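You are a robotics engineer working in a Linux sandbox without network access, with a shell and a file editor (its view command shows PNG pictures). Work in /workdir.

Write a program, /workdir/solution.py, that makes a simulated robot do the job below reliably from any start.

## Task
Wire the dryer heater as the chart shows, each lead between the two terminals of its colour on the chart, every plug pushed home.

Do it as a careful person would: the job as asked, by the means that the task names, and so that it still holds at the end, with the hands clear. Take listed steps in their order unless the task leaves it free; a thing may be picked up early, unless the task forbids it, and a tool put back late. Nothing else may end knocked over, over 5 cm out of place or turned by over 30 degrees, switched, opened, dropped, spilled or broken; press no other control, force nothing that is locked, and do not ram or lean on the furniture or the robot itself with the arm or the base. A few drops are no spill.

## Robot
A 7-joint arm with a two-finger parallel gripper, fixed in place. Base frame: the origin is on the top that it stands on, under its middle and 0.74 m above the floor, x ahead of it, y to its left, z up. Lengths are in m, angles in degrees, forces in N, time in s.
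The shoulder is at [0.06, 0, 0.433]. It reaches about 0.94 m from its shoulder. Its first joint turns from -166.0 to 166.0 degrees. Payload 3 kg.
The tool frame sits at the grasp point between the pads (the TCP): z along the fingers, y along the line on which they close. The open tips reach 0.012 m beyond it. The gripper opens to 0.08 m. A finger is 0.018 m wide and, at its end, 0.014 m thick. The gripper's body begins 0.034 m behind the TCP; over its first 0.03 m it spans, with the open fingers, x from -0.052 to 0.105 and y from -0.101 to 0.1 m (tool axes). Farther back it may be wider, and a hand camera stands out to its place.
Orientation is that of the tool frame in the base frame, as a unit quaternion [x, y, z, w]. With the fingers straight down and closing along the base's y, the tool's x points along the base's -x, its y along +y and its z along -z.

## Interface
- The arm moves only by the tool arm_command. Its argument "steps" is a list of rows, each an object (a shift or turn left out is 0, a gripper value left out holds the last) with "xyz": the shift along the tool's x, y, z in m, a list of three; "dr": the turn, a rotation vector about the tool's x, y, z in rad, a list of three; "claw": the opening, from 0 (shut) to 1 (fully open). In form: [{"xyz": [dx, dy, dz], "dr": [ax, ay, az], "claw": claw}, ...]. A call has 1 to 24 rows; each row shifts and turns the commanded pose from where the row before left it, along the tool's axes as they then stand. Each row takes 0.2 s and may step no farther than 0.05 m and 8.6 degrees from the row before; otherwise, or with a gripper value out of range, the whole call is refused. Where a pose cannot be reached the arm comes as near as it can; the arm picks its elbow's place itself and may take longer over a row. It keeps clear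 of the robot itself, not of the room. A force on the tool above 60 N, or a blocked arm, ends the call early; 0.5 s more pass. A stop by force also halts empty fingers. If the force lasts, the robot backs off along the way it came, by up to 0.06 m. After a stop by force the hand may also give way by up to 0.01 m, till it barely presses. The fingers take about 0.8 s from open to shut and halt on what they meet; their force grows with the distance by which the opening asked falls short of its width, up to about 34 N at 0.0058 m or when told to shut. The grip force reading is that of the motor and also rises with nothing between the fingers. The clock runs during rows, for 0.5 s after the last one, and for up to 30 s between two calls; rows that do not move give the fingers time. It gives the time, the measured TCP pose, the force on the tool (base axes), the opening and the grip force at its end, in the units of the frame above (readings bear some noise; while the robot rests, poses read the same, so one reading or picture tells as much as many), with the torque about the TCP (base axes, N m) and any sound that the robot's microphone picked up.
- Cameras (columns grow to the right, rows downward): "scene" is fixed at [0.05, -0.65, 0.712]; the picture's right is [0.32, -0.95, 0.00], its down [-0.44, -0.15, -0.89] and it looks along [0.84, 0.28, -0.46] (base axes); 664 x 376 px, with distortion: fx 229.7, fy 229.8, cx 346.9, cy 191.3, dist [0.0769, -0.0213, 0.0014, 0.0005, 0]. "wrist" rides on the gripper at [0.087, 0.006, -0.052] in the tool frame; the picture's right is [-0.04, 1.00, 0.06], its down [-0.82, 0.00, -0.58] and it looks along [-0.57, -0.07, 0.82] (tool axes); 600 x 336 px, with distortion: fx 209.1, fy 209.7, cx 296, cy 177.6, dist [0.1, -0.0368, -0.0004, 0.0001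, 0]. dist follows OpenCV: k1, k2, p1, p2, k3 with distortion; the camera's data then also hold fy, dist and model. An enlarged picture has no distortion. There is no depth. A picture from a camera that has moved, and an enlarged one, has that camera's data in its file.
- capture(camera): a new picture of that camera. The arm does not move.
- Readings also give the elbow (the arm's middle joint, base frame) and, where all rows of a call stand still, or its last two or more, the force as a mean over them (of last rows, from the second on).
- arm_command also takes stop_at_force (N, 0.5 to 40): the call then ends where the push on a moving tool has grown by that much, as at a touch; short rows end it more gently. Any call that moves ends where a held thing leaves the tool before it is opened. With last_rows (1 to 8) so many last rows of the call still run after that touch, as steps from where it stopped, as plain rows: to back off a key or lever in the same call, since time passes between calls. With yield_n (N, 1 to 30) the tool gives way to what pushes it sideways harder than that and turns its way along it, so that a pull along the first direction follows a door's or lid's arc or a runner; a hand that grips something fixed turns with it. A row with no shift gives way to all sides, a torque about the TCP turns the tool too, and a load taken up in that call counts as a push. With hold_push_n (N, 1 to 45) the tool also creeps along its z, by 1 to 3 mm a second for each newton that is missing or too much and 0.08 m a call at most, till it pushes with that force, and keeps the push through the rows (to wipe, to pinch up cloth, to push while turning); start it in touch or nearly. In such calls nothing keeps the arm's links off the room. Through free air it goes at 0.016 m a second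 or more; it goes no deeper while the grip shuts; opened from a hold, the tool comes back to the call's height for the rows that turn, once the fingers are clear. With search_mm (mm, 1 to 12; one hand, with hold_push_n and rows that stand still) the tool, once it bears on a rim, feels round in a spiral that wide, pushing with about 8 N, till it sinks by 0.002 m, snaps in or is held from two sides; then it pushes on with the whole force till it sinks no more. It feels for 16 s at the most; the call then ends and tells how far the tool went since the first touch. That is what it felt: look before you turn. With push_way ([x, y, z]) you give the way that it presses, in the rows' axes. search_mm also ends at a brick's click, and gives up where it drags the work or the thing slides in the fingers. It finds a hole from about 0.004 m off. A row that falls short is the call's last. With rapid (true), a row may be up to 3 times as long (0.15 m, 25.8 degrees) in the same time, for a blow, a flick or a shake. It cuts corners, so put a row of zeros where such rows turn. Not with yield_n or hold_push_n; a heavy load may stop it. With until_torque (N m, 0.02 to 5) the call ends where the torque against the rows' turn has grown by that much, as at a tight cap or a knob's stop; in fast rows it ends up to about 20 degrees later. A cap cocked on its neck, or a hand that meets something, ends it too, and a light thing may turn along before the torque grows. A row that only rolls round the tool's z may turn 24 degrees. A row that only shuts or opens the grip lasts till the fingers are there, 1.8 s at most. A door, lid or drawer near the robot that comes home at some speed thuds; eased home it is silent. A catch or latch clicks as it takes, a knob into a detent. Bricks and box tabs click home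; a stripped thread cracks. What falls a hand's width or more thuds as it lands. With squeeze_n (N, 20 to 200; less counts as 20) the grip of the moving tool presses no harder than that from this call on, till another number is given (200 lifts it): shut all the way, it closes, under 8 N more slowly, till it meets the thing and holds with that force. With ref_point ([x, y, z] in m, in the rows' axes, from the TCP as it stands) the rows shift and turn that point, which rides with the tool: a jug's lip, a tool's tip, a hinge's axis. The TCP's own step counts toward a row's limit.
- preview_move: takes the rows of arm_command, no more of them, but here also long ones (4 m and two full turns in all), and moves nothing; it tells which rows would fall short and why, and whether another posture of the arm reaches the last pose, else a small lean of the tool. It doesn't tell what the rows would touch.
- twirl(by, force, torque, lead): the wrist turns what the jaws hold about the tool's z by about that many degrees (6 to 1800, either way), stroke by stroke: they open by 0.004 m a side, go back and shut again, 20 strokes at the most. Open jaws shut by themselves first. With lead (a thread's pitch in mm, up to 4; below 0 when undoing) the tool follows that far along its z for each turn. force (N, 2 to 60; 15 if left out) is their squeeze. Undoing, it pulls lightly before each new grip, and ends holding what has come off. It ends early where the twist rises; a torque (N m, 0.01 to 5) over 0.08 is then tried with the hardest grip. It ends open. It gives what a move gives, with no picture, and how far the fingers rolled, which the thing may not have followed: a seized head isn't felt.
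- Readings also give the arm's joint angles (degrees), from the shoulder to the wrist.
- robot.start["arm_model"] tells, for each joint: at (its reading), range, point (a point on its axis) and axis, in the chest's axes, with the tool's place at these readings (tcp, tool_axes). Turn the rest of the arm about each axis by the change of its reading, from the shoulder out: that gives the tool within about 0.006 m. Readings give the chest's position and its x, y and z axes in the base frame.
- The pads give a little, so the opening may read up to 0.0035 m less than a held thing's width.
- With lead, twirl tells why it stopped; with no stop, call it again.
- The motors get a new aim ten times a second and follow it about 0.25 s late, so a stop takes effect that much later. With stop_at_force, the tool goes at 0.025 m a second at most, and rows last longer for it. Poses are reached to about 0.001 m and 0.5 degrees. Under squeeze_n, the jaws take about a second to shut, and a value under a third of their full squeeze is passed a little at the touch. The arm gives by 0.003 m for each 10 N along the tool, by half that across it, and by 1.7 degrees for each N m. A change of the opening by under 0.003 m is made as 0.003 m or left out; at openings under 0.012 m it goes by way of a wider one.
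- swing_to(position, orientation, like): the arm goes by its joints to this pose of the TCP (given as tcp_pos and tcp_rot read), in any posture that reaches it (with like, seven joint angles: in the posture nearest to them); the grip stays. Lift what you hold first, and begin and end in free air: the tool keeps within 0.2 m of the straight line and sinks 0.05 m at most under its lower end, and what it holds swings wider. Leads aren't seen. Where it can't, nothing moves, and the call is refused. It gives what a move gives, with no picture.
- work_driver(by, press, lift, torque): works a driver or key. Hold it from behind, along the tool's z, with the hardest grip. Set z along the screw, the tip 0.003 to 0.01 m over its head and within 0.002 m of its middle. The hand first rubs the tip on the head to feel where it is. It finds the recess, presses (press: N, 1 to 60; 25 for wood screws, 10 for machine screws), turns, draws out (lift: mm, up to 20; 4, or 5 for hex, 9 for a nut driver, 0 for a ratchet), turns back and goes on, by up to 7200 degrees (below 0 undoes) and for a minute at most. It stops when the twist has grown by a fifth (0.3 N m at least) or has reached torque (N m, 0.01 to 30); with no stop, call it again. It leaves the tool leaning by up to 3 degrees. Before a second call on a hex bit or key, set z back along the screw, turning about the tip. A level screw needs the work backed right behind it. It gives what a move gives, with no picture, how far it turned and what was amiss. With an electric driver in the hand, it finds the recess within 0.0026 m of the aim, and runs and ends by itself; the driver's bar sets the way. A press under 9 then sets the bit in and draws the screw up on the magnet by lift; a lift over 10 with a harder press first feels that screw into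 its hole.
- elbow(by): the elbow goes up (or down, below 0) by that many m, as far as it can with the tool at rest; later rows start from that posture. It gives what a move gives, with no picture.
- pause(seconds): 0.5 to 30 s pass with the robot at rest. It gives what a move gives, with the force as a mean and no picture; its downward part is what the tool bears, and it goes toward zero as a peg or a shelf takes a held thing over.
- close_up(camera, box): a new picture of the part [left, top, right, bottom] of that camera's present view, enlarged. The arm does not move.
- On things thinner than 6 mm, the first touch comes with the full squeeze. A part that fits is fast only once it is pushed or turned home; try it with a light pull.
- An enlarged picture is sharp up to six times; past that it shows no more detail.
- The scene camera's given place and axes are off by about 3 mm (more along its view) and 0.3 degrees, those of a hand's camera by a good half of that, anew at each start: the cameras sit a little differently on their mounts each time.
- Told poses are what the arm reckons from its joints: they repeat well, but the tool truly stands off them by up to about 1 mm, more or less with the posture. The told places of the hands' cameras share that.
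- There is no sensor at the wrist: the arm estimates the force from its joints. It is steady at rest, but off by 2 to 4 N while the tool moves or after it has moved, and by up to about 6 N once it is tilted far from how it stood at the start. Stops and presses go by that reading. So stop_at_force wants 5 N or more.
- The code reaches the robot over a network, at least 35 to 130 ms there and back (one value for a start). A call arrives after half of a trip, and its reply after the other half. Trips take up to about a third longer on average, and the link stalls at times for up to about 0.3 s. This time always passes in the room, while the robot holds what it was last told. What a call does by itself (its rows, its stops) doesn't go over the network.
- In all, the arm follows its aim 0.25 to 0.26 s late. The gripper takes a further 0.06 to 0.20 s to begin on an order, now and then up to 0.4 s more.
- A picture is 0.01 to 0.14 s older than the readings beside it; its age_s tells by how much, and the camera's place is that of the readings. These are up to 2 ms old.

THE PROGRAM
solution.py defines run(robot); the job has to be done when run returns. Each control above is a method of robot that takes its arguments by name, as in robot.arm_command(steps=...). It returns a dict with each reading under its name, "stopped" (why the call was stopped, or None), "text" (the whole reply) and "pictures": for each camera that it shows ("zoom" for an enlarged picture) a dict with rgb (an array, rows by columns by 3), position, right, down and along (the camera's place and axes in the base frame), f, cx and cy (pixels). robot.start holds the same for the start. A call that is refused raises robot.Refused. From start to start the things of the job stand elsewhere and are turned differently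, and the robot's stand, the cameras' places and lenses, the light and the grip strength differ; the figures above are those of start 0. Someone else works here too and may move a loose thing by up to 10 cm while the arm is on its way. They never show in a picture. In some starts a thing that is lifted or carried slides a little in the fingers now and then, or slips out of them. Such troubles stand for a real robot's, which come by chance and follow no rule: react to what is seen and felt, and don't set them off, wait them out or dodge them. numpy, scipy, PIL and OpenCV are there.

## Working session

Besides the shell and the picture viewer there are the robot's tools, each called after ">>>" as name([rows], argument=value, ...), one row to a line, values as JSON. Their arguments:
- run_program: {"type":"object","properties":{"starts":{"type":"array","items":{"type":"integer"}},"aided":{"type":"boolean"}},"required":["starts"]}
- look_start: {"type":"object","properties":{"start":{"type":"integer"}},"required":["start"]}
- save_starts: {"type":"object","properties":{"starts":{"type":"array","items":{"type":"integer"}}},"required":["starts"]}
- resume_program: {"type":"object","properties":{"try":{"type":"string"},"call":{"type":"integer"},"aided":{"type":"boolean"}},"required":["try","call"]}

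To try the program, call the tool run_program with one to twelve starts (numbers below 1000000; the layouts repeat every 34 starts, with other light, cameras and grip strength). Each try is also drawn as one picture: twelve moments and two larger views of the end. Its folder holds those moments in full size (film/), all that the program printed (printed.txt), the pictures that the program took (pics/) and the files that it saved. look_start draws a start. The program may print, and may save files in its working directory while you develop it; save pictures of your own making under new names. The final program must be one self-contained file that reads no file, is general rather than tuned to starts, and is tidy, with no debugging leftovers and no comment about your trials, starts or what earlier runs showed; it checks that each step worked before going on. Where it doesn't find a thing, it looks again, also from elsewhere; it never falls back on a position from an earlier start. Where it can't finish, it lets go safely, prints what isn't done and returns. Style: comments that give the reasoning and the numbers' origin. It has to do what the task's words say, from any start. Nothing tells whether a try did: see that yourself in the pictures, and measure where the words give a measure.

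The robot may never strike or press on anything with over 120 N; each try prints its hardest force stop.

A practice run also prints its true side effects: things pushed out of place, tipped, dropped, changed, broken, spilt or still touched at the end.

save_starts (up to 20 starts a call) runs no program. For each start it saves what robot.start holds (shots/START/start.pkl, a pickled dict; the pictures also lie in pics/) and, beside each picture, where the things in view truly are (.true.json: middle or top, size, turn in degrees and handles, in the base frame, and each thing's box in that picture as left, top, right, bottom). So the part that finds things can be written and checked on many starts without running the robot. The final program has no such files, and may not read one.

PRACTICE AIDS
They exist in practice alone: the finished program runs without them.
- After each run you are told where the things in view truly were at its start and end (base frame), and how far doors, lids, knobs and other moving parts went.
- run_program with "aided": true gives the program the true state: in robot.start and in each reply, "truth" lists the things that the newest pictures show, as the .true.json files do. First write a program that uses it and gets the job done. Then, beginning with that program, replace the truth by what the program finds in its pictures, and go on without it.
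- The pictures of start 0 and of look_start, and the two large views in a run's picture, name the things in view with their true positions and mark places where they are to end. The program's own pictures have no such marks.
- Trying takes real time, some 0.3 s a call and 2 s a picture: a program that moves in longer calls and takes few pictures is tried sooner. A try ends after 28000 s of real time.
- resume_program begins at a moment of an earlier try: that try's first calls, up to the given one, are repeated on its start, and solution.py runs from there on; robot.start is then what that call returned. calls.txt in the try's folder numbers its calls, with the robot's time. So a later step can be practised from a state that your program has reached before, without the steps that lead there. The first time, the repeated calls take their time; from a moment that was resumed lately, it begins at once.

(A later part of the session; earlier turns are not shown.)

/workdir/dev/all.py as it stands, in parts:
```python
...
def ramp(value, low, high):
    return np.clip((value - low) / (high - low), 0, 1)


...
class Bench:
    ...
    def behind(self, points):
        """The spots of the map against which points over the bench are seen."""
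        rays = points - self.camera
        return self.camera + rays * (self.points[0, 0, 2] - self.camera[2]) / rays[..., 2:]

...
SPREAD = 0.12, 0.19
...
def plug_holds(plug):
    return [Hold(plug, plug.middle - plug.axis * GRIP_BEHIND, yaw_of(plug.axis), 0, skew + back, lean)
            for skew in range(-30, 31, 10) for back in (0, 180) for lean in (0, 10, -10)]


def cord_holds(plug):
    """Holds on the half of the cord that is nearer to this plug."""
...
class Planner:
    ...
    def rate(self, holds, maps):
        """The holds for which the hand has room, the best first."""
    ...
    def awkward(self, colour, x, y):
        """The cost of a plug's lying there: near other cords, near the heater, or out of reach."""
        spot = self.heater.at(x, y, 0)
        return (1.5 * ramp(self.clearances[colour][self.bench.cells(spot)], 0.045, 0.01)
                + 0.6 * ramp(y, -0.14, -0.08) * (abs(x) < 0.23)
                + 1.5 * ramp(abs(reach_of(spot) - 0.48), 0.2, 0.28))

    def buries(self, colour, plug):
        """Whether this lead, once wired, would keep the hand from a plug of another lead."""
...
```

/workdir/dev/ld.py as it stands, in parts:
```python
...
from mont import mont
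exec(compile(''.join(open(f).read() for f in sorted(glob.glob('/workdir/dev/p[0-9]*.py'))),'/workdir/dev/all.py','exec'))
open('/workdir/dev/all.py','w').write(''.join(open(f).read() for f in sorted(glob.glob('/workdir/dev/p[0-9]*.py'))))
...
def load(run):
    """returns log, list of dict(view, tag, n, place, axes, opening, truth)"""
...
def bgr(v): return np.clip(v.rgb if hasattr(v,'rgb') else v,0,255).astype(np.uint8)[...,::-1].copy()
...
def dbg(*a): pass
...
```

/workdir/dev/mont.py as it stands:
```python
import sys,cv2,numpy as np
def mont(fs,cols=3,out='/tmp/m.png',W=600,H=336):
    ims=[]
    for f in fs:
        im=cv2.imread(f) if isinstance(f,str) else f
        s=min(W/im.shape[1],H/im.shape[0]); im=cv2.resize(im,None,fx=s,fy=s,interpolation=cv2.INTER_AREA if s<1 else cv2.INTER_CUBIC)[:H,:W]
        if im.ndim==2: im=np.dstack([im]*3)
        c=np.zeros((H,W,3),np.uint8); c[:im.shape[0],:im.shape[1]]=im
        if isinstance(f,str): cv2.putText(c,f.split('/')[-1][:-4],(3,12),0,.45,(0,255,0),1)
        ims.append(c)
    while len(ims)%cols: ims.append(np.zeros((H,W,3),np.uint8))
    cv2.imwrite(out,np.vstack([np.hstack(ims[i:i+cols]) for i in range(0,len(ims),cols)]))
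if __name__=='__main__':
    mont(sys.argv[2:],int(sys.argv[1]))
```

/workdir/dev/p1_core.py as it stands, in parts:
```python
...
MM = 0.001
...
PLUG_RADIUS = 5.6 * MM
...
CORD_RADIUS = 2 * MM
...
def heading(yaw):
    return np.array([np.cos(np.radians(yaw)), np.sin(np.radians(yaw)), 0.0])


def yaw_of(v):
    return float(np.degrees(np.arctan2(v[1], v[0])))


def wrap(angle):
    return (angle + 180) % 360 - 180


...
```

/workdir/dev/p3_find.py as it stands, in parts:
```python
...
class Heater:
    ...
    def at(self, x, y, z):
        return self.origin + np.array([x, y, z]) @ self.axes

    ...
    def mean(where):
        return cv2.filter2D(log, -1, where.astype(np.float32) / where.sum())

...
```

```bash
            for viewpoint in [(0, -0.15), sides[turn % 3], (0, -0.15)][:3 - turn % 2]:
                if planner.survey(*viewpoint):
                    break
            hold = planner.choose()
            if hold is not None:
                self.work_on(hold)
                planner.tried.append(hold)
            # A plug that is pulled out pops.
            if hold is None or "pop" in arm.heard or len(heater.seated) == 8:
                dbg('CHECK', arm.heard)
                arm.heard.clear()
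                if not self.check(heater.seated) and len(heater.seated) == 8:
                    return
        raise Stuck("no more moves")


MOST = 46


def run(robot):
    arm = Arm(robot)
    arm.shift(UP * max(0, 0.3 - arm.place[2]))
    arm.calibrate()
    heater = next(filter(None, (measure_heater(arm, rough) for rough in find_heater(arm, robot))), None)
    arm.shift(UP * 0.1)
    heater.chart = look_at_chart(arm, heater)
    wiring = Wiring(arm, heater)
    wiring.wire()
    wiring.planner.survey(0, -0.15)
    print('seated', len(heater.seated), 'rounds', len(wiring.planner.tried))
EOF
python3 - <<'EOF'
f='/workdir/dev/p2_arm.py';s=open(f).read()
s=s.replace('self.heard = ""','self.heard = set()').replace('''self.heard += str(reply.get("heard", ""))''','''self.heard |= {sound for sound in ("snap", "pop") if sound in str(reply.get("heard"))}''')
open(f,'w').write(s)
EOF
dev/mk; cat > dev/t_plan.py <<'EOF'
# replays the surveys of a run through the planner:  t_plan.py RUN [indices]
exec(open('/workdir/dev/ld.py').read())
def planner_at(L,V,n):
    h=Heater(*V[-1]['K']['h']);h.chart=[0,1,1,2,0,3,2,3]
    r=_R();r.start=L[0]['reply'];arm=Arm(r)
    k=[i for i,v in enumerate(V) if v['n']==n][0];vs=[V[k]]
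    while k+len(vs)<len(V) and V[k+len(vs)]['tag']=='survey' and V[k+len(vs)]['val'][0]!=0: vs.append(V[k+len(vs)])
    h.seated=set(vs[0]['val'][1]);it=iter(vs+vs[-1:]*3);arm.joints=vs[0]['joints']
    arm.travel=lambda *a,**k:True;arm.settle=lambda:0;arm.close_up=lambda p:next(it)['view'];arm.shortfall=lambda p:''
    P=Planner(arm,h);P.survey(0,-.15);return P
def drawp(P,hold=None,goal=None):
    b=P.bench;im=np.full(b.seen.shape+(3,),120,np.uint8);im[b.seen]=255
    for c in range(4): im[b.leads[...,c]]=PAL[c]
    pt=lambda p:tuple(int(v) for v in b.cells(p))[::-1]
    for p in P.plugs:
        cv2.arrowedLine(im,pt(p.middle),pt(p.middle+p.axis*.03),(0,200,0) if p.score else (255,0,255),1,tipLength=.3)
        cv2.line(im,pt(p.middle),pt(p.middle+np.cross(p.axis,UP)*p.side()*.015),(0,200,0) if p.score else (255,0,255),1)
    for o,c in ((hold,(255,0,255)),(goal,(0,160,0))):
        if o: cv2.circle(im,pt(o.point),8,c,2);cv2.line(im,pt(o.point),pt(o.point+heading(o.yaw)*.025),c,2)
    return im[::-1][60:440,280:1000].copy()
if __name__=='__main__':
    ims=[]
    for run,sel in zip(sys.argv[1::2],sys.argv[2::2]):
        L,V=load(run);S=[v['n'] for v in V if v['tag']=='survey' and v['val'][0]==0]
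        for n in eval(sel):
            n=S[n] if n<40 else n
            t=time.time();P=planner_at(L,V,n);t1=time.time();hold=P.choose();goal=hold and not hold.direct and P.destination(hold)
            if hold: print(run,n,COLOURS[hold.plug.colour],'d',round(hold.distance,3),'skew',hold.skew,'cost %.2f cl %.2f'%(hold.cost,hold.clutter),'socket %.2f %d'%tuple(np.add(P.socket_for(hold.plug),(0,1))),'t %.1f %.1f'%(t1-t,time.time()-t1))
            ims.append(drawp(P,hold,goal))
    mont(ims,3,W=540,H=285)
EOF
python3 dev/t_plan.py 017_start6 "[48,256,290,347,378]" 017_start1 "[0,353,462,486,548,606,227]"
```

```text
Traceback (most recent call last):
  File "/workdir/dev/t_plan.py", line 27, in <module>
    t=time.time();P=planner_at(L,V,n);t1=time.time();hold=P.choose();goal=hold and not hold.direct and P.destination(hold)
                                                          ~~~~~~~~^^
  File "/workdir/dev/all.py", line 1113, in choose
    for hold in self.rate(plug_holds(plug) * (plug.score > 0) + cord_holds(plug), [self.bench]):
                          ~~~~~~~~~~~~~~~~~^~~~~~~~~~~~~~~~~~
TypeError: can't multiply sequence by non-int of type 'numpy.bool'
```

View /tmp/m.png

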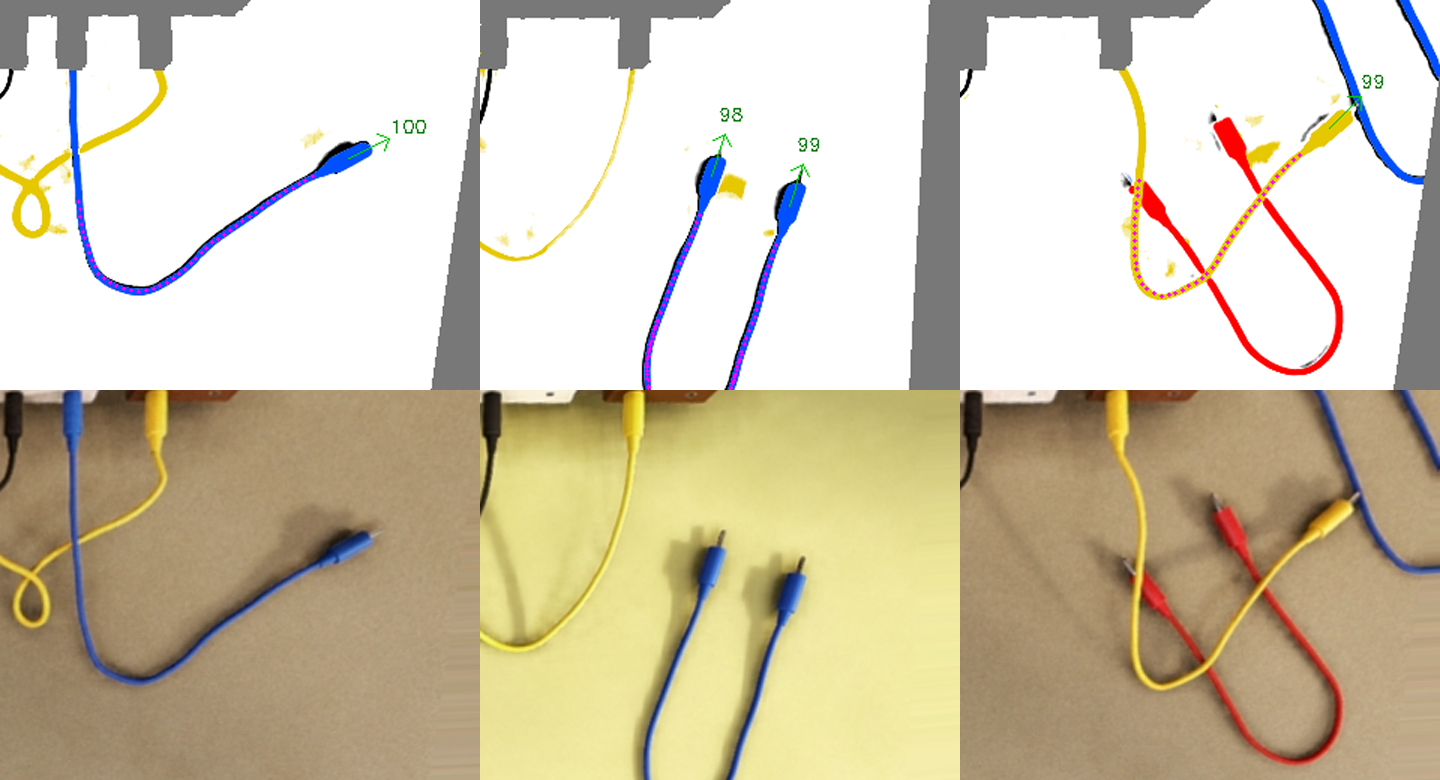

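```bash
cd /workdir; cat > dev/ed.py <<'EOF'
import glob
def sub(a,b):
    hits=[f for f in sorted(glob.glob('/workdir/dev/p[0-9]*.py')) if a in open(f).read()]
    assert len(hits)==1 and open(hits[0]).read().count(a)==1,(hits,a)
    s=open(hits[0]).read();open(hits[0],'w').write(s.replace(a,b))
EOF
cd dev; python3 - <<'EOF'
from ed import sub
sub('''            for hold in self.rate(plug_holds(plug) * (plug.score > 0) + cord_holds(plug), [self.bench]):''','''            options = cord_holds(plug) + (plug_holds(plug) if plug.score else [])
            for hold in self.rate(options, [self.bench]):''')
EOF
cd ..; rm /tmp/m.png; python3 dev/t_plan.py 017_start6 "[48,256,290,347,378]" 017_start1 "[0,353,462,486,548,606,227]"
```

```text
017_start6 48 blue d 0 skew 0 cost 1.24 cl 0.00 socket 1.24 6 t 1.2 0.9
017_start6 256 blue d 0 skew 0 cost 0.22 cl 0.00 socket 0.22 6 t 0.9 0.5
017_start6 290 yellow d 0.097 skew 0 cost -1.45 cl 0.00 socket -3.00 4 t 0.7 0.6
017_start6 347 blue d 0 skew 0 cost 0.22 cl 0.00 socket 0.22 6 t 0.5 0.4
017_start6 378 blue d 0.095 skew 0 cost 0.16 cl 0.10 socket -3.00 6 t 0.4 0.2
017_start1 46 black d 0 skew 0 cost 3.82 cl 0.00 socket 3.67 5 t 1.2 0.8
017_start1 353 yellow d 0.117 skew -20 cost -0.99 cl 0.30 socket -3.00 4 t 1.1 0.7
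017_start1 462 red d 0.067 skew 0 cost -1.64 cl 0.00 socket -3.00 3 t 0.7 0.5
017_start1 486 red d 0 skew 0 cost -2.95 cl 0.00 socket -3.00 3 t 0.7 0.5
017_start1 548 blue d 0.047 skew 0 cost 1.41 cl 0.00 socket 0.05 6 t 0.5 0.2
017_start1 606 blue d 0 skew 0 cost -2.95 cl 0.00 socket -3.00 8 t 0.5 0.4
017_start1 227 black d 0.067 skew 180 cost -1.17 cl 0.07 socket -3.00 5 t 1.4 1.0
```

View /tmp/m.png

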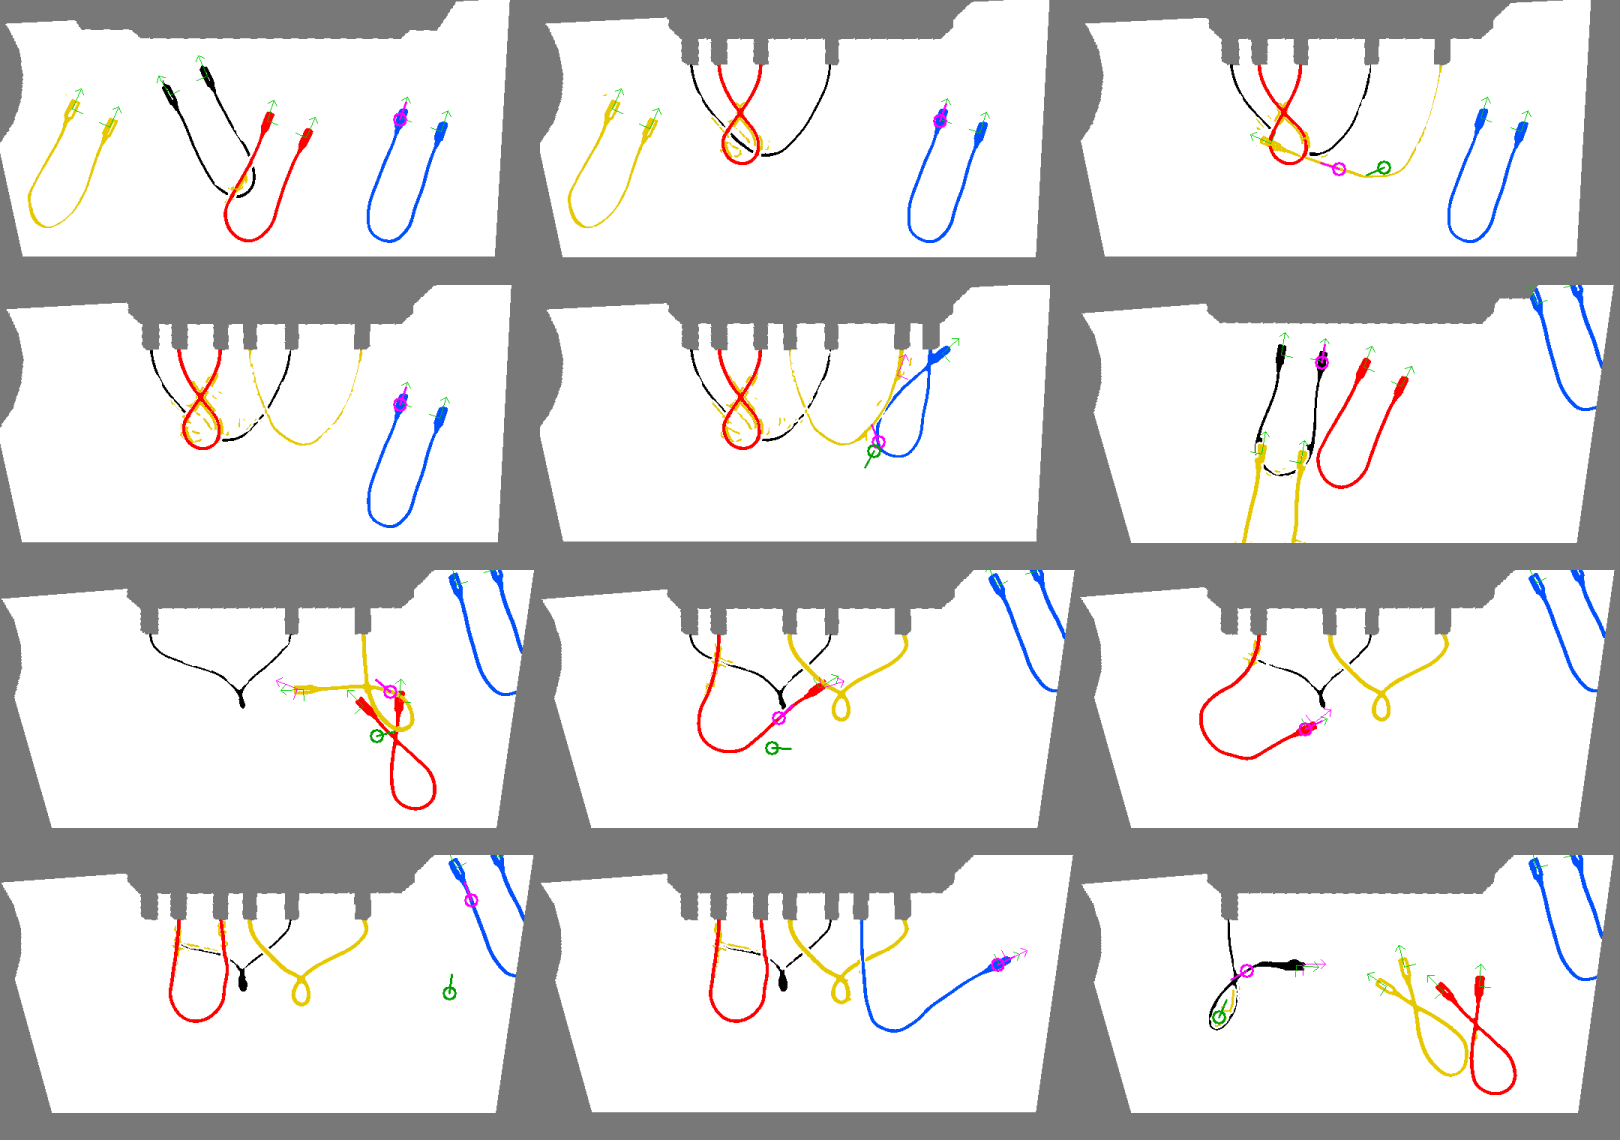

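```bash
cd /workdir/dev; python3 - <<'EOF'
from ed import sub
sub('''        own = CORD_RADIUS if hold.distance else PLUG_RADIUS
        beside = abs(offsets @ heading(hold.way + 90)) > own + 2.5 * MM
        between = (abs(across) < hold.opening / 2 + 3 * MM)[:, None]
        lying = cords[0].any(-1) * beside * np.where(between, 2, 0.5)
        # A wired lead's cord hangs in the air; between the fingers it would catch above the pads.
        wired = sorted({heater.chart[index] for index in heater.seated} - {hold.plug.colour})
''','''        # What the survey shows along the line of the hold is the thing to be held.
        aside = abs((maps[0].behind(points) - maps[0].behind(hold.point)) @ heading(hold.way + 90))
        cords[0] &= aside[0, ..., None] > (CORD_RADIUS if hold.distance else PLUG_RADIUS) + 2.5 * MM
        cords[1:, ..., hold.plug.colour] &= aside[1:] > PLUG_RADIUS + 4 * MM
        between = (abs(across) < hold.opening / 2 + 3 * MM)[:, None]
        lying = cords[0].any(-1) * np.where(between, 2, 0.5)
        # A wired lead's cord hangs in the air; between the fingers it would catch above the pads.
        wired = sorted({heater.chart[index] for index in heater.seated})
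''')
sub('''        buried = sum(self.buries(plug.colour, other) for other in self.plugs)
''','''        # The fewest plugs that get buried in any order of the leads that begins with this one.
        rest = {other.colour for other in self.plugs} - {plug.colour}
        buried = min(sum(self.buries(earlier, other) for other in self.plugs
                         for earlier, later in itertools.combinations((plug.colour, *order), 2)
                         if other.colour == later) for order in itertools.permutations(rest))
''')
sub('''            rest = x + side * drawn, np.clip(np.clip(y, -0.15, -0.09), y - abs(drawn), y + abs(drawn))
            options.append((buried + 2 * ramp(drawn, 0, 0.08) + abs(drawn)
                            + self.awkward(plug.colour, *rest), index))''','''            behind = np.clip(np.clip(y, -0.15, -0.09), y - abs(drawn), y + abs(drawn))
            options.append((1.5 * buried + 2 * ramp(drawn, 0, 0.08) + abs(drawn)
                            + self.awkward(plug.colour, x + side * drawn, behind), index))''')
sub('''        return plug.colour != colour and (y > -0.21 and abs(x - ends.mean()) < loop
                                          or y > -0.052 and abs(x - ends).min() < 0.11)''','''        return y > -0.21 and abs(x - ends.mean()) < loop or y > -0.052 and abs(x - ends).min() < 0.11''')
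sub('''                unrest = abs(np.clip(spread, *SPREAD) - spread)''','''                unrest = abs(np.clip(abs(spread), *SPREAD) - abs(spread))''')
sub('''                    + 2 * np.linalg.norm(heater.at(x, y, 0) - plug.middle))''','''                    + 2 * np.linalg.norm(heater.at(x, y, 0) - plug.middle)
                    + (wrap(heater.yaw + yaw - yaw_of(plug.axis)) / 120) ** 2)''')
sub('''            hold = None
            for viewpoint''','''            for viewpoint''')
EOF
cd ..; python3 dev/t_plan.py 017_start6 "[48,290,378]" 017_start1 "[0,353,462,606,227]" 017_start17 "[0]" 017_start43 "[0]"; dev/mk; cat > dev/tx <<'EOF'
#!/usr/bin/env python3
# compact log; plain rounds are one word each.  -v: everything
import sys,re
full='-v' in sys.argv
for r in [a for a in sys.argv[1:] if a[0]!='-']:
    r=r.split('/')[-1];rounds=[''];n=0
    for l in open(f'/workdir/runs/{r}/dbg.txt'):
        m=re.match(r' +#(\d+)',l)
        if m: n=int(m[1])
        if m and ('thud' in l or ' pop' in l or 'limit' in l or 'left' in l or 'blocked' in l): rounds[-1]+=f' !{n}'+l[l.rindex(']')+1:].rstrip()[:60]
        if l.startswith('SURVEY'): sn=n;rounds[-1]+=' S'
        if not re.match('[A-Z]',l) or l.startswith('SURVEY'): continue
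        l=re.sub(r'\.(?=[ \]])','',re.sub(' +',' ',l.strip())).replace('[ ','[').replace(' ]',']').replace("{'snap'}",'snap')
        l=l.replace('dist 0 ','').replace('skew 0 ','').replace('lean 0 ','').replace('clutter 0.00','').replace('BETTER 0 0 0.0','').replace('score ','').replace('pitch ','p').replace('yaw ','y').replace('BETTER','B').replace('clutter ','cl').replace('cost ','c').replace('dist ','d').replace('skew ','s').replace('lean ','l')
        l=re.sub(r'TOUCH \[\S+ \S+ (\S+)\]',r'T\1',l);l=re.sub(r'FIT \[\S+ \S+ (\S+)\]',r'z\1',l);l=re.sub(r'GAP (\d) \[\S+ (\S+) \S+\]',r'g\1:\2',l)
        l=re.sub(r'GRIP (\S+)',lambda m:'G%.1f'%(1000*float(m[1])),l)
        if l.startswith('HOLD'): rounds.append(f'@{sn} '+l[5:])
        elif l.startswith('CHECK'): rounds.append(l)
        else: rounds[-1]+=' '+l[:60]
    out='== '+r
    for t in rounds:
        m=re.fullmatch(r'@\d+ (\w{3})\w* [^TF]* T\S+ \S+ G\S+ ENTER (\d) \[[^\]]*\] PUSH \S+ (\d+)N snap( S)?',t)
        if not full and t.startswith('CHECK'): t=re.sub(r' g\d:-?[012](\.\d)? 0\.[6-9]\d?\b',' .',t)
        out+=f' {m[1]}{m[2]}/{m[3]}' if m and not full else '\n  '+t+' |' if t.strip()!='S' else ''
    print(re.sub(' +',' ',out))
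EOF
```

```text
017_start6 48 black d 0 skew -20 cost 2.38 cl 0.00 socket 2.10 5 t 1.2 1.1
017_start6 290 yellow d 0.097 skew 0 cost -1.45 cl 0.00 socket -3.00 4 t 0.8 0.7
017_start6 378 blue d 0.095 skew 0 cost 0.16 cl 0.10 socket -3.00 6 t 0.4 0.3
017_start1 46 black d 0 skew 0 cost 8.32 cl 0.00 socket 8.17 5 t 1.2 1.0
017_start1 353 yellow d 0.117 skew -20 cost -1.07 cl 0.19 socket -3.00 4 t 1.1 0.8
017_start1 462 red d 0.067 skew 0 cost -1.64 cl 0.00 socket -3.00 3 t 0.7 0.6
017_start1 606 blue d 0 skew 0 cost -2.95 cl 0.00 socket -3.00 8 t 0.5 0.4
017_start1 227 black d 0.127 skew 0 cost -0.93 cl 0.53 socket -3.00 5 t 1.3 1.2
017_start17 48 red d 0 skew 0 cost 6.28 cl 0.00 socket 6.28 3 t 1.1 0.9
017_start43 47 black d 0 skew 10 cost 0.97 cl 0.00 socket 0.76 5 t 3.4 0.6
```

>>> run_program(starts=[1,6,9,19,33,24,28,21])

```text
start 1: the program ran to its end; ended at 68 s after 61 calls; force stops 0; side effects: none; picture: runs/018_start1/film.png
truly, at the start (base frame, m): yellow lead middle [0.336, -0.263, 0.0]; yellow plug middle [0.339, -0.161, 0.004], turned -17.0 degrees; yellow plug middle [0.392, -0.177, 0.004], turned -17.0 degrees; black lead middle [0.38, -0.134, 0.006]; black plug middle [0.385, -0.033, 0.004], turned -18.0 degrees; black plug middle [0.438, -0.051, 0.004], turned -18.0 degrees; red lead middle [0.46, -0.165, 0.001]; red plug middle [0.492, -0.068, 0.004], turned -34.0 degrees; red plug middle [0.538, -0.099, 0.004], turned -34.0 degrees; blue lead middle [0.776, -0.103, 0.001]; blue plug middle [0.731, -0.011, 0.004], turned 10.0 degrees; blue plug middle [0.786, 0.0, 0.004], turned 10.0 degrees; wiring chart middle [0.596, 0.222, 0.142], turned -20.0 degrees
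truly, at the end (base frame, m): yellow lead middle [0.336, -0.263, 0.0]; yellow plug middle [0.339, -0.161, 0.004], turned -17.0 degrees; yellow plug middle [0.392, -0.177, 0.004], turned -17.0 degrees; black lead middle [0.38, -0.134, 0.006]; black plug middle [0.385, -0.033, 0.004], turned -18.0 degrees; black plug middle [0.438, -0.051, 0.004], turned -18.0 degrees; red lead middle [0.46, -0.165, 0.001]; red plug middle [0.492, -0.068, 0.004], turned -34.0 degrees; red plug middle [0.538, -0.099, 0.004], turned -34.0 degrees; blue lead middle [0.776, -0.103, 0.001]; blue plug middle [0.731, -0.011, 0.004], turned 10.0 degrees; blue plug middle [0.786, 0.0, 0.004], turned 10.0 degrees; wiring chart middle [0.596, 0.222, 0.142], turned -20.0 degrees
ine 1466, in run
    try: _run(_Rec(robot))
         ~~~~^^^^^^^^^^^^^
  File "solution.py", line 1440, in run
    wiring.wire()
    ~~~~~~~~~~~^^
  File "solution.py", line 1418, in wire
    self.work_on(hold)
    ~~~~~~~~~~~~^^^^^^
  File "solution.py", line 1390, in work_on
    dbg('HOLD', COLOURS[planned.plug.colour], (self.heater.local(planned.point)[:2] / MM).round(), 'dist', round(planned.distance / MM), 'skew', planned.skew, 'lean', planned.lean, 'cost %.2f clutter %.2f' % (planned.cost, planned.clutter), 'GUESS' * (planned.plug.score == 0))
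                                                                                                                                                                                                                                                 ~~~~~~~~^~~~~~~~~~~~~~~~~~~~~~~~~~~
TypeError: can't multiply sequence by non-int of type 'numpy.bool'

real 60 cpu 14

start 6: the program ran to its end; ended at 55 s after 49 calls; force stops 0; side effects: none; picture: runs/018_start6/film.png
truly, at the start (base frame, m): yellow lead middle [0.222, -0.1, -0.002]; yellow plug middle [0.217, 0.002, 0.001], turned -13.0 degrees; yellow plug middle [0.271, -0.011, 0.001], turned -13.0 degrees; black lead middle [0.422, -0.011, -0.002]; black plug middle [0.339, 0.048, 0.001], turned 39.0 degrees; black plug middle [0.383, 0.083, 0.001], turned 38.0 degrees; red lead middle [0.484, -0.059, -0.001]; red plug middle [0.475, 0.042, 0.001], turned -8.0 degrees; red plug middle [0.53, 0.032, 0.001], turned -13.0 degrees; blue lead middle [0.666, -0.015, -0.002]; blue plug middle [0.648, 0.085, 0.001], turned -6.0 degrees; blue plug middle [0.704, 0.08, 0.001], turned -6.0 degrees
truly, at the end (base frame, m): yellow lead middle [0.222, -0.1, -0.002]; yellow plug middle [0.217, 0.002, 0.001], turned -13.0 degrees; yellow plug middle [0.271, -0.011, 0.001], turned -13.0 degrees; black lead middle [0.422, -0.011, -0.002]; black plug middle [0.339, 0.048, 0.001], turned 39.0 degrees; black plug middle [0.383, 0.083, 0.001], turned 38.0 degrees; red lead middle [0.484, -0.059, -0.001]; red plug middle [0.475, 0.042, 0.001], turned -8.0 degrees; red plug middle [0.53, 0.032, 0.001], turned -13.0 degrees; blue lead middle [0.666, -0.015, -0.002]; blue plug middle [0.648, 0.085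, 0.001], turned -6.0 degrees; blue plug middle [0.704, 0.08, 0.001], turned -6.0 degrees; wiring chart middle [0.329, 0.354, 0.131], turned 12.0 degrees
ine 1466, in run
    try: _run(_Rec(robot))
         ~~~~^^^^^^^^^^^^^
  File "solution.py", line 1440, in run
    wiring.wire()
    ~~~~~~~~~~~^^
  File "solution.py", line 1418, in wire
    self.work_on(hold)
    ~~~~~~~~~~~~^^^^^^
  File "solution.py", line 1390, in work_on
    dbg('HOLD', COLOURS[planned.plug.colour], (self.heater.local(planned.point)[:2] / MM).round(), 'dist', round(planned.distance / MM), 'skew', planned.skew, 'lean', planned.lean, 'cost %.2f clutter %.2f' % (planned.cost, planned.clutter), 'GUESS' * (planned.plug.score == 0))
                                                                                                                                                                                                                                                 ~~~~~~~~^~~~~~~~~~~~~~~~~~~~~~~~~~~
TypeError: can't multiply sequence by non-int of type 'numpy.bool'

real 43 cpu 5

start 9: the program ran to its end; ended at 51 s after 48 calls; force stops 0; side effects: none; picture: runs/018_start9/film.png
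truly, at the start (base frame, m): yellow lead middle [0.206, -0.025, -0.002]; yellow plug middle [0.167, 0.067, 0.0], turned 7.0 degrees; yellow plug middle [0.217, 0.077, 0.001], turned 7.0 degrees; black lead middle [0.236, -0.013, -0.002]; black plug middle [0.277, 0.085, 0.0], turned -36.0 degrees; black plug middle [0.318, 0.042, 0.0], turned -38.0 degrees; red lead middle [0.54, -0.037, -0.001]; red plug middle [0.495, 0.054, 0.0], turned 6.0 degrees; red plug middle [0.55, 0.06, 0.0], turned 6.0 degrees; blue lead middle [0.537, -0.114, -0.003]; blue plug middle [0.508, -0.016, 0.0], turned 1.0 degrees; blue plug middle [0.564, -0.015, 0.0], turned 1.0 degrees
truly, at the end (base frame, m): yellow lead middle [0.206, -0.025, -0.002]; yellow plug middle [0.167, 0.067, 0.0], turned 7.0 degrees; yellow plug middle [0.217, 0.077, 0.001], turned 7.0 degrees; black lead middle [0.236, -0.013, -0.002]; black plug middle [0.277, 0.085, 0.0], turned -36.0 degrees; black plug middle [0.318, 0.042, 0.0], turned -38.0 degrees; red lead middle [0.54, -0.037, -0.001]; red plug middle [0.495, 0.054, 0.0], turned 6.0 degrees; red plug middle [0.55, 0.06, 0.0], turned 6.0 degrees; blue lead middle [0.537, -0.114, -0.003]; blue plug middle [0.508, -0.016, 0.0], turned 1.0 degrees; blue plug middle [0.564, -0.015, 0.0], turned 1.0 degrees; wiring chart middle [0.359, 0.399, 0.125], turned 18.0 degrees
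ine 1466, in run
    try: _run(_Rec(robot))
         ~~~~^^^^^^^^^^^^^
  File "solution.py", line 1440, in run
    wiring.wire()
    ~~~~~~~~~~~^^
  File "solution.py", line 1418, in wire
    self.work_on(hold)
    ~~~~~~~~~~~~^^^^^^
  File "solution.py", line 1390, in work_on
    dbg('HOLD', COLOURS[planned.plug.colour], (self.heater.local(planned.point)[:2] / MM).round(), 'dist', round(planned.distance / MM), 'skew', planned.skew, 'lean', planned.lean, 'cost %.2f clutter %.2f' % (planned.cost, planned.clutter), 'GUESS' * (planned.plug.score == 0))
                                                                                                                                                                                                                                                 ~~~~~~~~^~~~~~~~~~~~~~~~~~~~~~~~~~~
TypeError: can't multiply sequence by non-int of type 'numpy.bool'

real 40 cpu 5

start 19: the program ran to its end; ended at 50 s after 48 calls; force stops 0; side effects: none; picture: runs/018_start19/film.png
truly, at the start (base frame, m): yellow lead middle [0.111, -0.247, 0.002]; yellow plug middle [0.166, -0.161, 0.005], turned -49.0 degrees; yellow plug middle [0.203, -0.204, 0.005], turned -49.0 degrees; black lead middle [0.221, -0.402, 0.004]; black plug middle [0.287, -0.325, 0.005], turned -57.0 degrees; black plug middle [0.32, -0.372, 0.006], turned -60.0 degrees; red lead middle [0.3, -0.378, 0.002]; red plug middle [0.374, -0.308, 0.005], turned -62.0 degrees; red plug middle [0.4, -0.357, 0.005], turned -63.0 degrees; blue lead middle [0.55, -0.47, 0.002]; blue plug middle [0.541, -0.369, 0.005], turned -11.0 degrees; blue plug middle [0.596, -0.379, 0.005], turned -11.0 degrees; wiring chart middle [0.623, -0.132, 0.137],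 turned -52.0 degrees
truly, at the end (base frame, m): yellow lead middle [0.111, -0.247, 0.002]; yellow plug middle [0.166, -0.161, 0.005], turned -49.0 degrees; yellow plug middle [0.203, -0.204, 0.005], turned -49.0 degrees; black lead middle [0.221, -0.402, 0.004]; black plug middle [0.287, -0.325, 0.005], turned -57.0 degrees; black plug middle [0.32, -0.372, 0.006], turned -60.0 degrees; red lead middle [0.3, -0.378, 0.002]; red plug middle [0.374, -0.308, 0.005], turned -62.0 degrees; red plug middle [0.4, -0.357, 0.005], turned -63.0 degrees; blue lead middle [0.55, -0.47, 0.002]; blue plug middle [0.541, -0.369, 0.005], turned -11.0 degrees; blue plug middle [0.596, -0.379, 0.005], turned -11.0 degrees; wiring chart middle [0.623, -0.132, 0.137], turned -52.0 degrees
ine 1466, in run
    try: _run(_Rec(robot))
         ~~~~^^^^^^^^^^^^^
  File "solution.py", line 1440, in run
    wiring.wire()
    ~~~~~~~~~~~^^
  File "solution.py", line 1418, in wire
    self.work_on(hold)
    ~~~~~~~~~~~~^^^^^^
  File "solution.py", line 1390, in work_on
    dbg('HOLD', COLOURS[planned.plug.colour], (self.heater.local(planned.point)[:2] / MM).round(), 'dist', round(planned.distance / MM), 'skew', planned.skew, 'lean', planned.lean, 'cost %.2f clutter %.2f' % (planned.cost, planned.clutter), 'GUESS' * (planned.plug.score == 0))
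                                                                                                                                                                                                                                                 ~~~~~~~~^~~~~~~~~~~~~~~~~~~~~~~~~~~
TypeError: can't multiply sequence by non-int of type 'numpy.bool'

real 41 cpu 6

start 33: the program ran to its end; ended at 57 s after 55 calls; force stops 0; side effects: none; picture: runs/018_start33/film.png
truly, at the start (base frame, m): yellow lead middle [0.175, -0.253, -0.007]; yellow plug middle [0.185, -0.151, -0.004], turned -21.0 degrees; yellow plug middle [0.237, -0.172, -0.004], turned -21.0 degrees; black lead middle [0.337, -0.241, -0.007]; black plug middle [0.302, -0.144, -0.004], turned 4.0 degrees; black plug middle [0.358, -0.14, -0.004], turned 4.0 degrees; red lead middle [0.479, -0.255, -0.005]; red plug middle [0.482, -0.155, -0.004], turned -17.0 degrees; red plug middle [0.535, -0.171, -0.004], turned -17.0 degrees; blue lead middle [0.426, -0.332, -0.007]; blue plug middle [0.458, -0.234, -0.004], turned -34.0 degrees; blue plug middle [0.504, -0.265, -0.004], turned -34.0 degrees
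truly, at the end (base frame, m): yellow lead middle [0.175, -0.253, -0.007]; yellow plug middle [0.185, -0.151, -0.004], turned -21.0 degrees; yellow plug middle [0.237, -0.172, -0.004], turned -21.0 degrees; black lead middle [0.337, -0.241, -0.007]; black plug middle [0.302, -0.144, -0.004], turned 4.0 degrees; black plug middle [0.358, -0.14, -0.004], turned 4.0 degrees; red lead middle [0.479, -0.255, -0.005]; red plug middle [0.482, -0.155, -0.004], turned -17.0 degrees; red plug middle [0.535, -0.171, -0.004], turned -17.0 degrees; blue lead middle [0.426, -0.332, -0.007]; blue plug middle [0.458, -0.234, -0.004], turned -34.0 degrees; blue plug middle [0.504, -0.265, -0.004], turned -34.0 degrees; wiring chart middle [0.599, 0.128, 0.127], turned -6.0 degrees
Traceback (most recent call last):
  File "solution.py", line 1466, in run
    try: _run(_Rec(robot))
         ~~~~^^^^^^^^^^^^^
  File "solution.py", line 1438, in run
    heater.chart = look_at_chart(arm, heater)
                   ~~~~~~~~~~~~~^^^^^^^^^^^^^
  File "solution.py", line 896, in look_at_chart
    raise Stuck("the chart could not be read")
<run_path>.Stuck: the chart could not be read

real 41 cpu 4

start 24: the program ran to its end; ended at 54 s after 50 calls; force stops 0; side effects: none; picture: runs/018_start24/film.png
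truly, at the start (base frame, m): yellow lead middle [0.537, 0.537, -0.005]; yellow plug middle [0.598, 0.456, -0.001], turned -159.0 degrees; yellow plug middle [0.545, 0.436, -0.001], turned -159.0 degrees; black lead middle [0.382, 0.452, -0.005]; black plug middle [0.417, 0.357, -0.001], turned -176.0 degrees; black plug middle [0.361, 0.353, -0.001], turned -176.0 degrees; red lead middle [0.198, 0.383, -0.005]; red plug middle [0.289, 0.337, -0.001], turned -133.0 degrees; red plug middle [0.251, 0.296, -0.001], turned -133.0 degrees; blue lead middle [0.132, 0.271, -0.005]; blue plug middle [0.22, 0.219, -0.001], turned -137.0 degrees; blue plug middle [0.179, 0.18, -0.001], turned -137.0 degrees; wiring chart middle [0.614, 0.101, 0.136], turned -136.0 degrees
truly, at the end (base frame, m): yellow lead middle [0.537, 0.537, -0.005]; yellow plug middle [0.598, 0.456, -0.001], turned -159.0 degrees; yellow plug middle [0.545, 0.436, -0.001], turned -159.0 degrees; black lead middle [0.382, 0.452, -0.005]; black plug middle [0.417, 0.357, -0.001], turned -176.0 degrees; black plug middle [0.361, 0.353, -0.001], turned -176.0 degrees; red lead middle [0.198, 0.383, -0.005]; red plug middle [0.289, 0.337, -0.001], turned -133.0 degrees; red plug middle [0.251, 0.296, -0.001], turned -133.0 degrees; blue lead middle [0.132, 0.271, -0.005]; blue plug middle [0.22, 0.219, -0.001], turned -137.0 degrees; blue plug middle [0.179, 0.18, -0.001], turned -137.0 degrees; wiring chart middle [0.614, 0.101, 0.136], turned -136.0 degrees
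ine 1466, in run
    try: _run(_Rec(robot))
         ~~~~^^^^^^^^^^^^^
  File "solution.py", line 1440, in run
    wiring.wire()
    ~~~~~~~~~~~^^
  File "solution.py", line 1418, in wire
    self.work_on(hold)
    ~~~~~~~~~~~~^^^^^^
  File "solution.py", line 1390, in work_on
    dbg('HOLD', COLOURS[planned.plug.colour], (self.heater.local(planned.point)[:2] / MM).round(), 'dist', round(planned.distance / MM), 'skew', planned.skew, 'lean', planned.lean, 'cost %.2f clutter %.2f' % (planned.cost, planned.clutter), 'GUESS' * (planned.plug.score == 0))
                                                                                                                                                                                                                                                 ~~~~~~~~^~~~~~~~~~~~~~~~~~~~~~~~~~~
TypeError: can't multiply sequence by non-int of type 'numpy.bool'

real 41 cpu 5

start 28: the program ran to its end; ended at 52 s after 52 calls; force stops 0; side effects: none; picture: runs/018_start28/film.png
truly, at the start (base frame, m): yellow lead middle [0.53, 0.599, -0.002]; yellow plug middle [0.593, 0.518, 0.002], turned -158.0 degrees; yellow plug middle [0.541, 0.497, 0.002], turned -158.0 degrees; black lead middle [0.342, 0.454, -0.002]; black plug middle [0.439, 0.416, 0.002], turned -127.0 degrees; black plug middle [0.403, 0.373, 0.002], turned -124.0 degrees; red lead middle [0.253, 0.461, 0.0]; red plug middle [0.354, 0.426, 0.002], turned -121.0 degrees; red plug middle [0.31, 0.379, 0.002], turned -126.0 degrees; blue lead middle [0.143, 0.266, -0.002]; blue plug middle [0.242, 0.237, 0.002], turned -122.0 degrees; blue plug middle [0.212, 0.189, 0.002], turned -122.0 degrees; wiring chart middle [0.534, 0.094, 0.126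], turned -130.0 degrees
truly, at the end (base frame, m): yellow lead middle [0.53, 0.599, -0.002]; yellow plug middle [0.593, 0.518, 0.002], turned -158.0 degrees; yellow plug middle [0.541, 0.497, 0.002], turned -158.0 degrees; black lead middle [0.342, 0.454, -0.002]; black plug middle [0.439, 0.416, 0.002], turned -127.0 degrees; black plug middle [0.403, 0.373, 0.002], turned -124.0 degrees; red lead middle [0.253, 0.461, 0.0]; red plug middle [0.354, 0.426, 0.002], turned -121.0 degrees; red plug middle [0.31, 0.379, 0.002], turned -126.0 degrees; blue lead middle [0.143, 0.266, -0.002]; blue plug middle [0.242, 0.237, 0.002], turned -122.0 degrees; blue plug middle [0.212, 0.189, 0.002], turned -122.0 degrees; wiring chart middle [0.534, 0.094, 0.126], turned -130.0 degrees
ine 1466, in run
    try: _run(_Rec(robot))
         ~~~~^^^^^^^^^^^^^
  File "solution.py", line 1440, in run
    wiring.wire()
    ~~~~~~~~~~~^^
  File "solution.py", line 1418, in wire
    self.work_on(hold)
    ~~~~~~~~~~~~^^^^^^
  File "solution.py", line 1390, in work_on
    dbg('HOLD', COLOURS[planned.plug.colour], (self.heater.local(planned.point)[:2] / MM).round(), 'dist', round(planned.distance / MM), 'skew', planned.skew, 'lean', planned.lean, 'cost %.2f clutter %.2f' % (planned.cost, planned.clutter), 'GUESS' * (planned.plug.score == 0))
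                                                                                                                                                                                                                                                 ~~~~~~~~^~~~~~~~~~~~~~~~~~~~~~~~~~~
TypeError: can't multiply sequence by non-int of type 'numpy.bool'

real 41 cpu 5

start 21: the program ran to its end; ended at 61 s after 60 calls; force stops 0; side effects: none; picture: runs/018_start21/film.png
truly, at the start (base frame, m): yellow lead middle [0.189, 0.13, -0.002]; black lead middle [0.378, 0.026, -0.002]; black plug middle [0.368, 0.128, 0.001], turned -10.0 degrees; black plug middle [0.423, 0.118, 0.001], turned -10.0 degrees; red lead middle [0.52, 0.049, -0.002]; red plug middle [0.46, 0.132, 0.001], turned 20.0 degrees; red plug middle [0.513, 0.151, 0.001], turned 20.0 degrees; blue lead middle [0.746, 0.201, -0.002]; blue plug middle [0.719, 0.3, 0.001], turned -1.0 degrees; blue plug middle [0.775, 0.299, 0.001], turned -1.0 degrees
truly, at the end (base frame, m): yellow lead middle [0.189, 0.13, -0.002]; yellow plug middle [0.189, 0.232, 0.001], turned -16.0 degrees; yellow plug middle [0.243, 0.217, 0.001], turned -16.0 degrees; black lead middle [0.378, 0.026, -0.002]; black plug middle [0.368, 0.128, 0.001], turned -10.0 degrees; black plug middle [0.423, 0.118, 0.001], turned -10.0 degrees; red lead middle [0.52, 0.049, -0.002]; red plug middle [0.46, 0.132, 0.001], turned 20.0 degrees; red plug middle [0.513, 0.151, 0.001], turned 20.0 degrees; blue lead middle [0.746, 0.201, -0.002]; blue plug middle [0.719, 0.3, 0.001], turned -1.0 degrees; blue plug middle [0.775, 0.299, 0.001], turned -1.0 degrees; wiring chart middle [0.394, 0.474, 0.128], turned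 20.0 degrees
ine 1466, in run
    try: _run(_Rec(robot))
         ~~~~^^^^^^^^^^^^^
  File "solution.py", line 1440, in run
    wiring.wire()
    ~~~~~~~~~~~^^
  File "solution.py", line 1418, in wire
    self.work_on(hold)
    ~~~~~~~~~~~~^^^^^^
  File "solution.py", line 1390, in work_on
    dbg('HOLD', COLOURS[planned.plug.colour], (self.heater.local(planned.point)[:2] / MM).round(), 'dist', round(planned.distance / MM), 'skew', planned.skew, 'lean', planned.lean, 'cost %.2f clutter %.2f' % (planned.cost, planned.clutter), 'GUESS' * (planned.plug.score == 0))
                                                                                                                                                                                                                                                 ~~~~~~~~^~~~~~~~~~~~~~~~~~~~~~~~~~~
TypeError: can't multiply sequence by non-int of type 'numpy.bool'

real 58 cpu 14
```

```bash
cd /workdir/dev; python3 - <<'EOF'
from ed import sub
sub("'GUESS' * (planned.plug.score == 0)","'GUESS' * int(planned.plug.score == 0)")
exec(open('/workdir/dev/ld.py').read())
L,V=load('018_start33')
mont([bgr(v['view'])[::-1,::-1] for v in V if v['tag']=='chart'][:4],2)
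EOF
cd ..; for r in runs/018_*; do echo $r $(grep -c "^chart" $r/dbg.txt) $(grep "^chart None" $r/dbg.txt | wc -l) $(grep "^lid" $r/dbg.txt | tail -1); done; grep "^chart" runs/018_start33/dbg.txt; grep -h SURVEY runs/018_start{1,21,28}/dbg.txt | tr -s ' '
```

```text
runs/018_start1 2 0 lid [0.92, 0.93]
runs/018_start19 2 0 lid [0.9, 0.93]
runs/018_start21 2 0 lid [0.82, 0.89]
runs/018_start24 2 0 lid [0.71, 0.92]
runs/018_start28 2 0 lid [0.69, 0.94]
runs/018_start33 5 5 lid [0.69, 0.91]
runs/018_start6 2 0 lid [0.87, 0.91]
runs/018_start9 2 0 lid [0.64, 0.91]
chart None
chart None
chart None
chart None
chart None
SURVEY bla[-92. -34.]-10/1.00 bla[-38. -42.]-10/0.99 red[ 18. -50.]-28/0.97 red[ 68. -76.]-28/0.93 yel[ -66. -178.]-10/0.87 yel[-118. -164.]-10/0.84 blu[302. 56.]14/0.94 blu[248. 38.]20/0.69 front -0.287
SURVEY bla[-38. -42.]-10/1.00 bla[-92. -32.]-10/0.94 red[ 18. -50.]-28/0.97 red[ 68. -74.]-28/0.91 yel[ -64. -172.]-10/0.85 yel[-118. -166.]-10/0.81 blu[248. 40.]20/0.90 blu[306. 52.]2/0.58 front -0.287
SURVEY bla[-92. -34.]-10/1.00 bla[-38. -42.]-10/0.96 red[ 18. -50.]-28/0.98 red[ 68. -76.]-28/0.93 yel[-118. -164.]-10/0.86 yel[ -66. -178.]-10/0.83 blu[300. 62.]14/0.94 blu[250. 34.]14/0.73 front -0.287
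SURVEY bla[-142. -90.]-26/0.98 bla[ -92. -112.]-20/0.96 red[ -50. -110.]4/0.90 red[ 4. -102.]4/0.83 yel[-244. 22.]-32/0.82 blu[242. -8.]-14/1.00 blu[296. -22.]-14/1.00 front -0.288
SURVEY bla[-142. -88.]-26/0.74 bla[ -92. -112.]-26/0.66 red[ -50. -110.]4/0.99 red[ 6. -102.]4/0.96 yel[-242. 26.]-32/0.99 yel[-294. 50.]-26/0.57 blu[242. -8.]-14/0.94 blu[296. -22.]-14/0.88 front -0.288
SURVEY bla[-142. -88.]-20/0.98 bla[ -92. -114.]-26/0.96 red[ -50. -110.]4/0.96 red[ 4. -102.]4/0.85 yel[-244. 24.]-26/0.84 blu[296. -22.]-14/1.00 blu[242. -8.]-14/1.00 front -0.288
SURVEY bla[-64. -64.]15/0.96 bla[ -8. -56.]15/0.92 red[ 60. -120.]15/1.00 red[ -4. -126.]21/0.99 yel[-246. -48.]-15/1.00 yel[-194. -68.]-15/0.99 blu[256. -30.]15/0.98 blu[204. -52.]15/0.98 front -0.288
```

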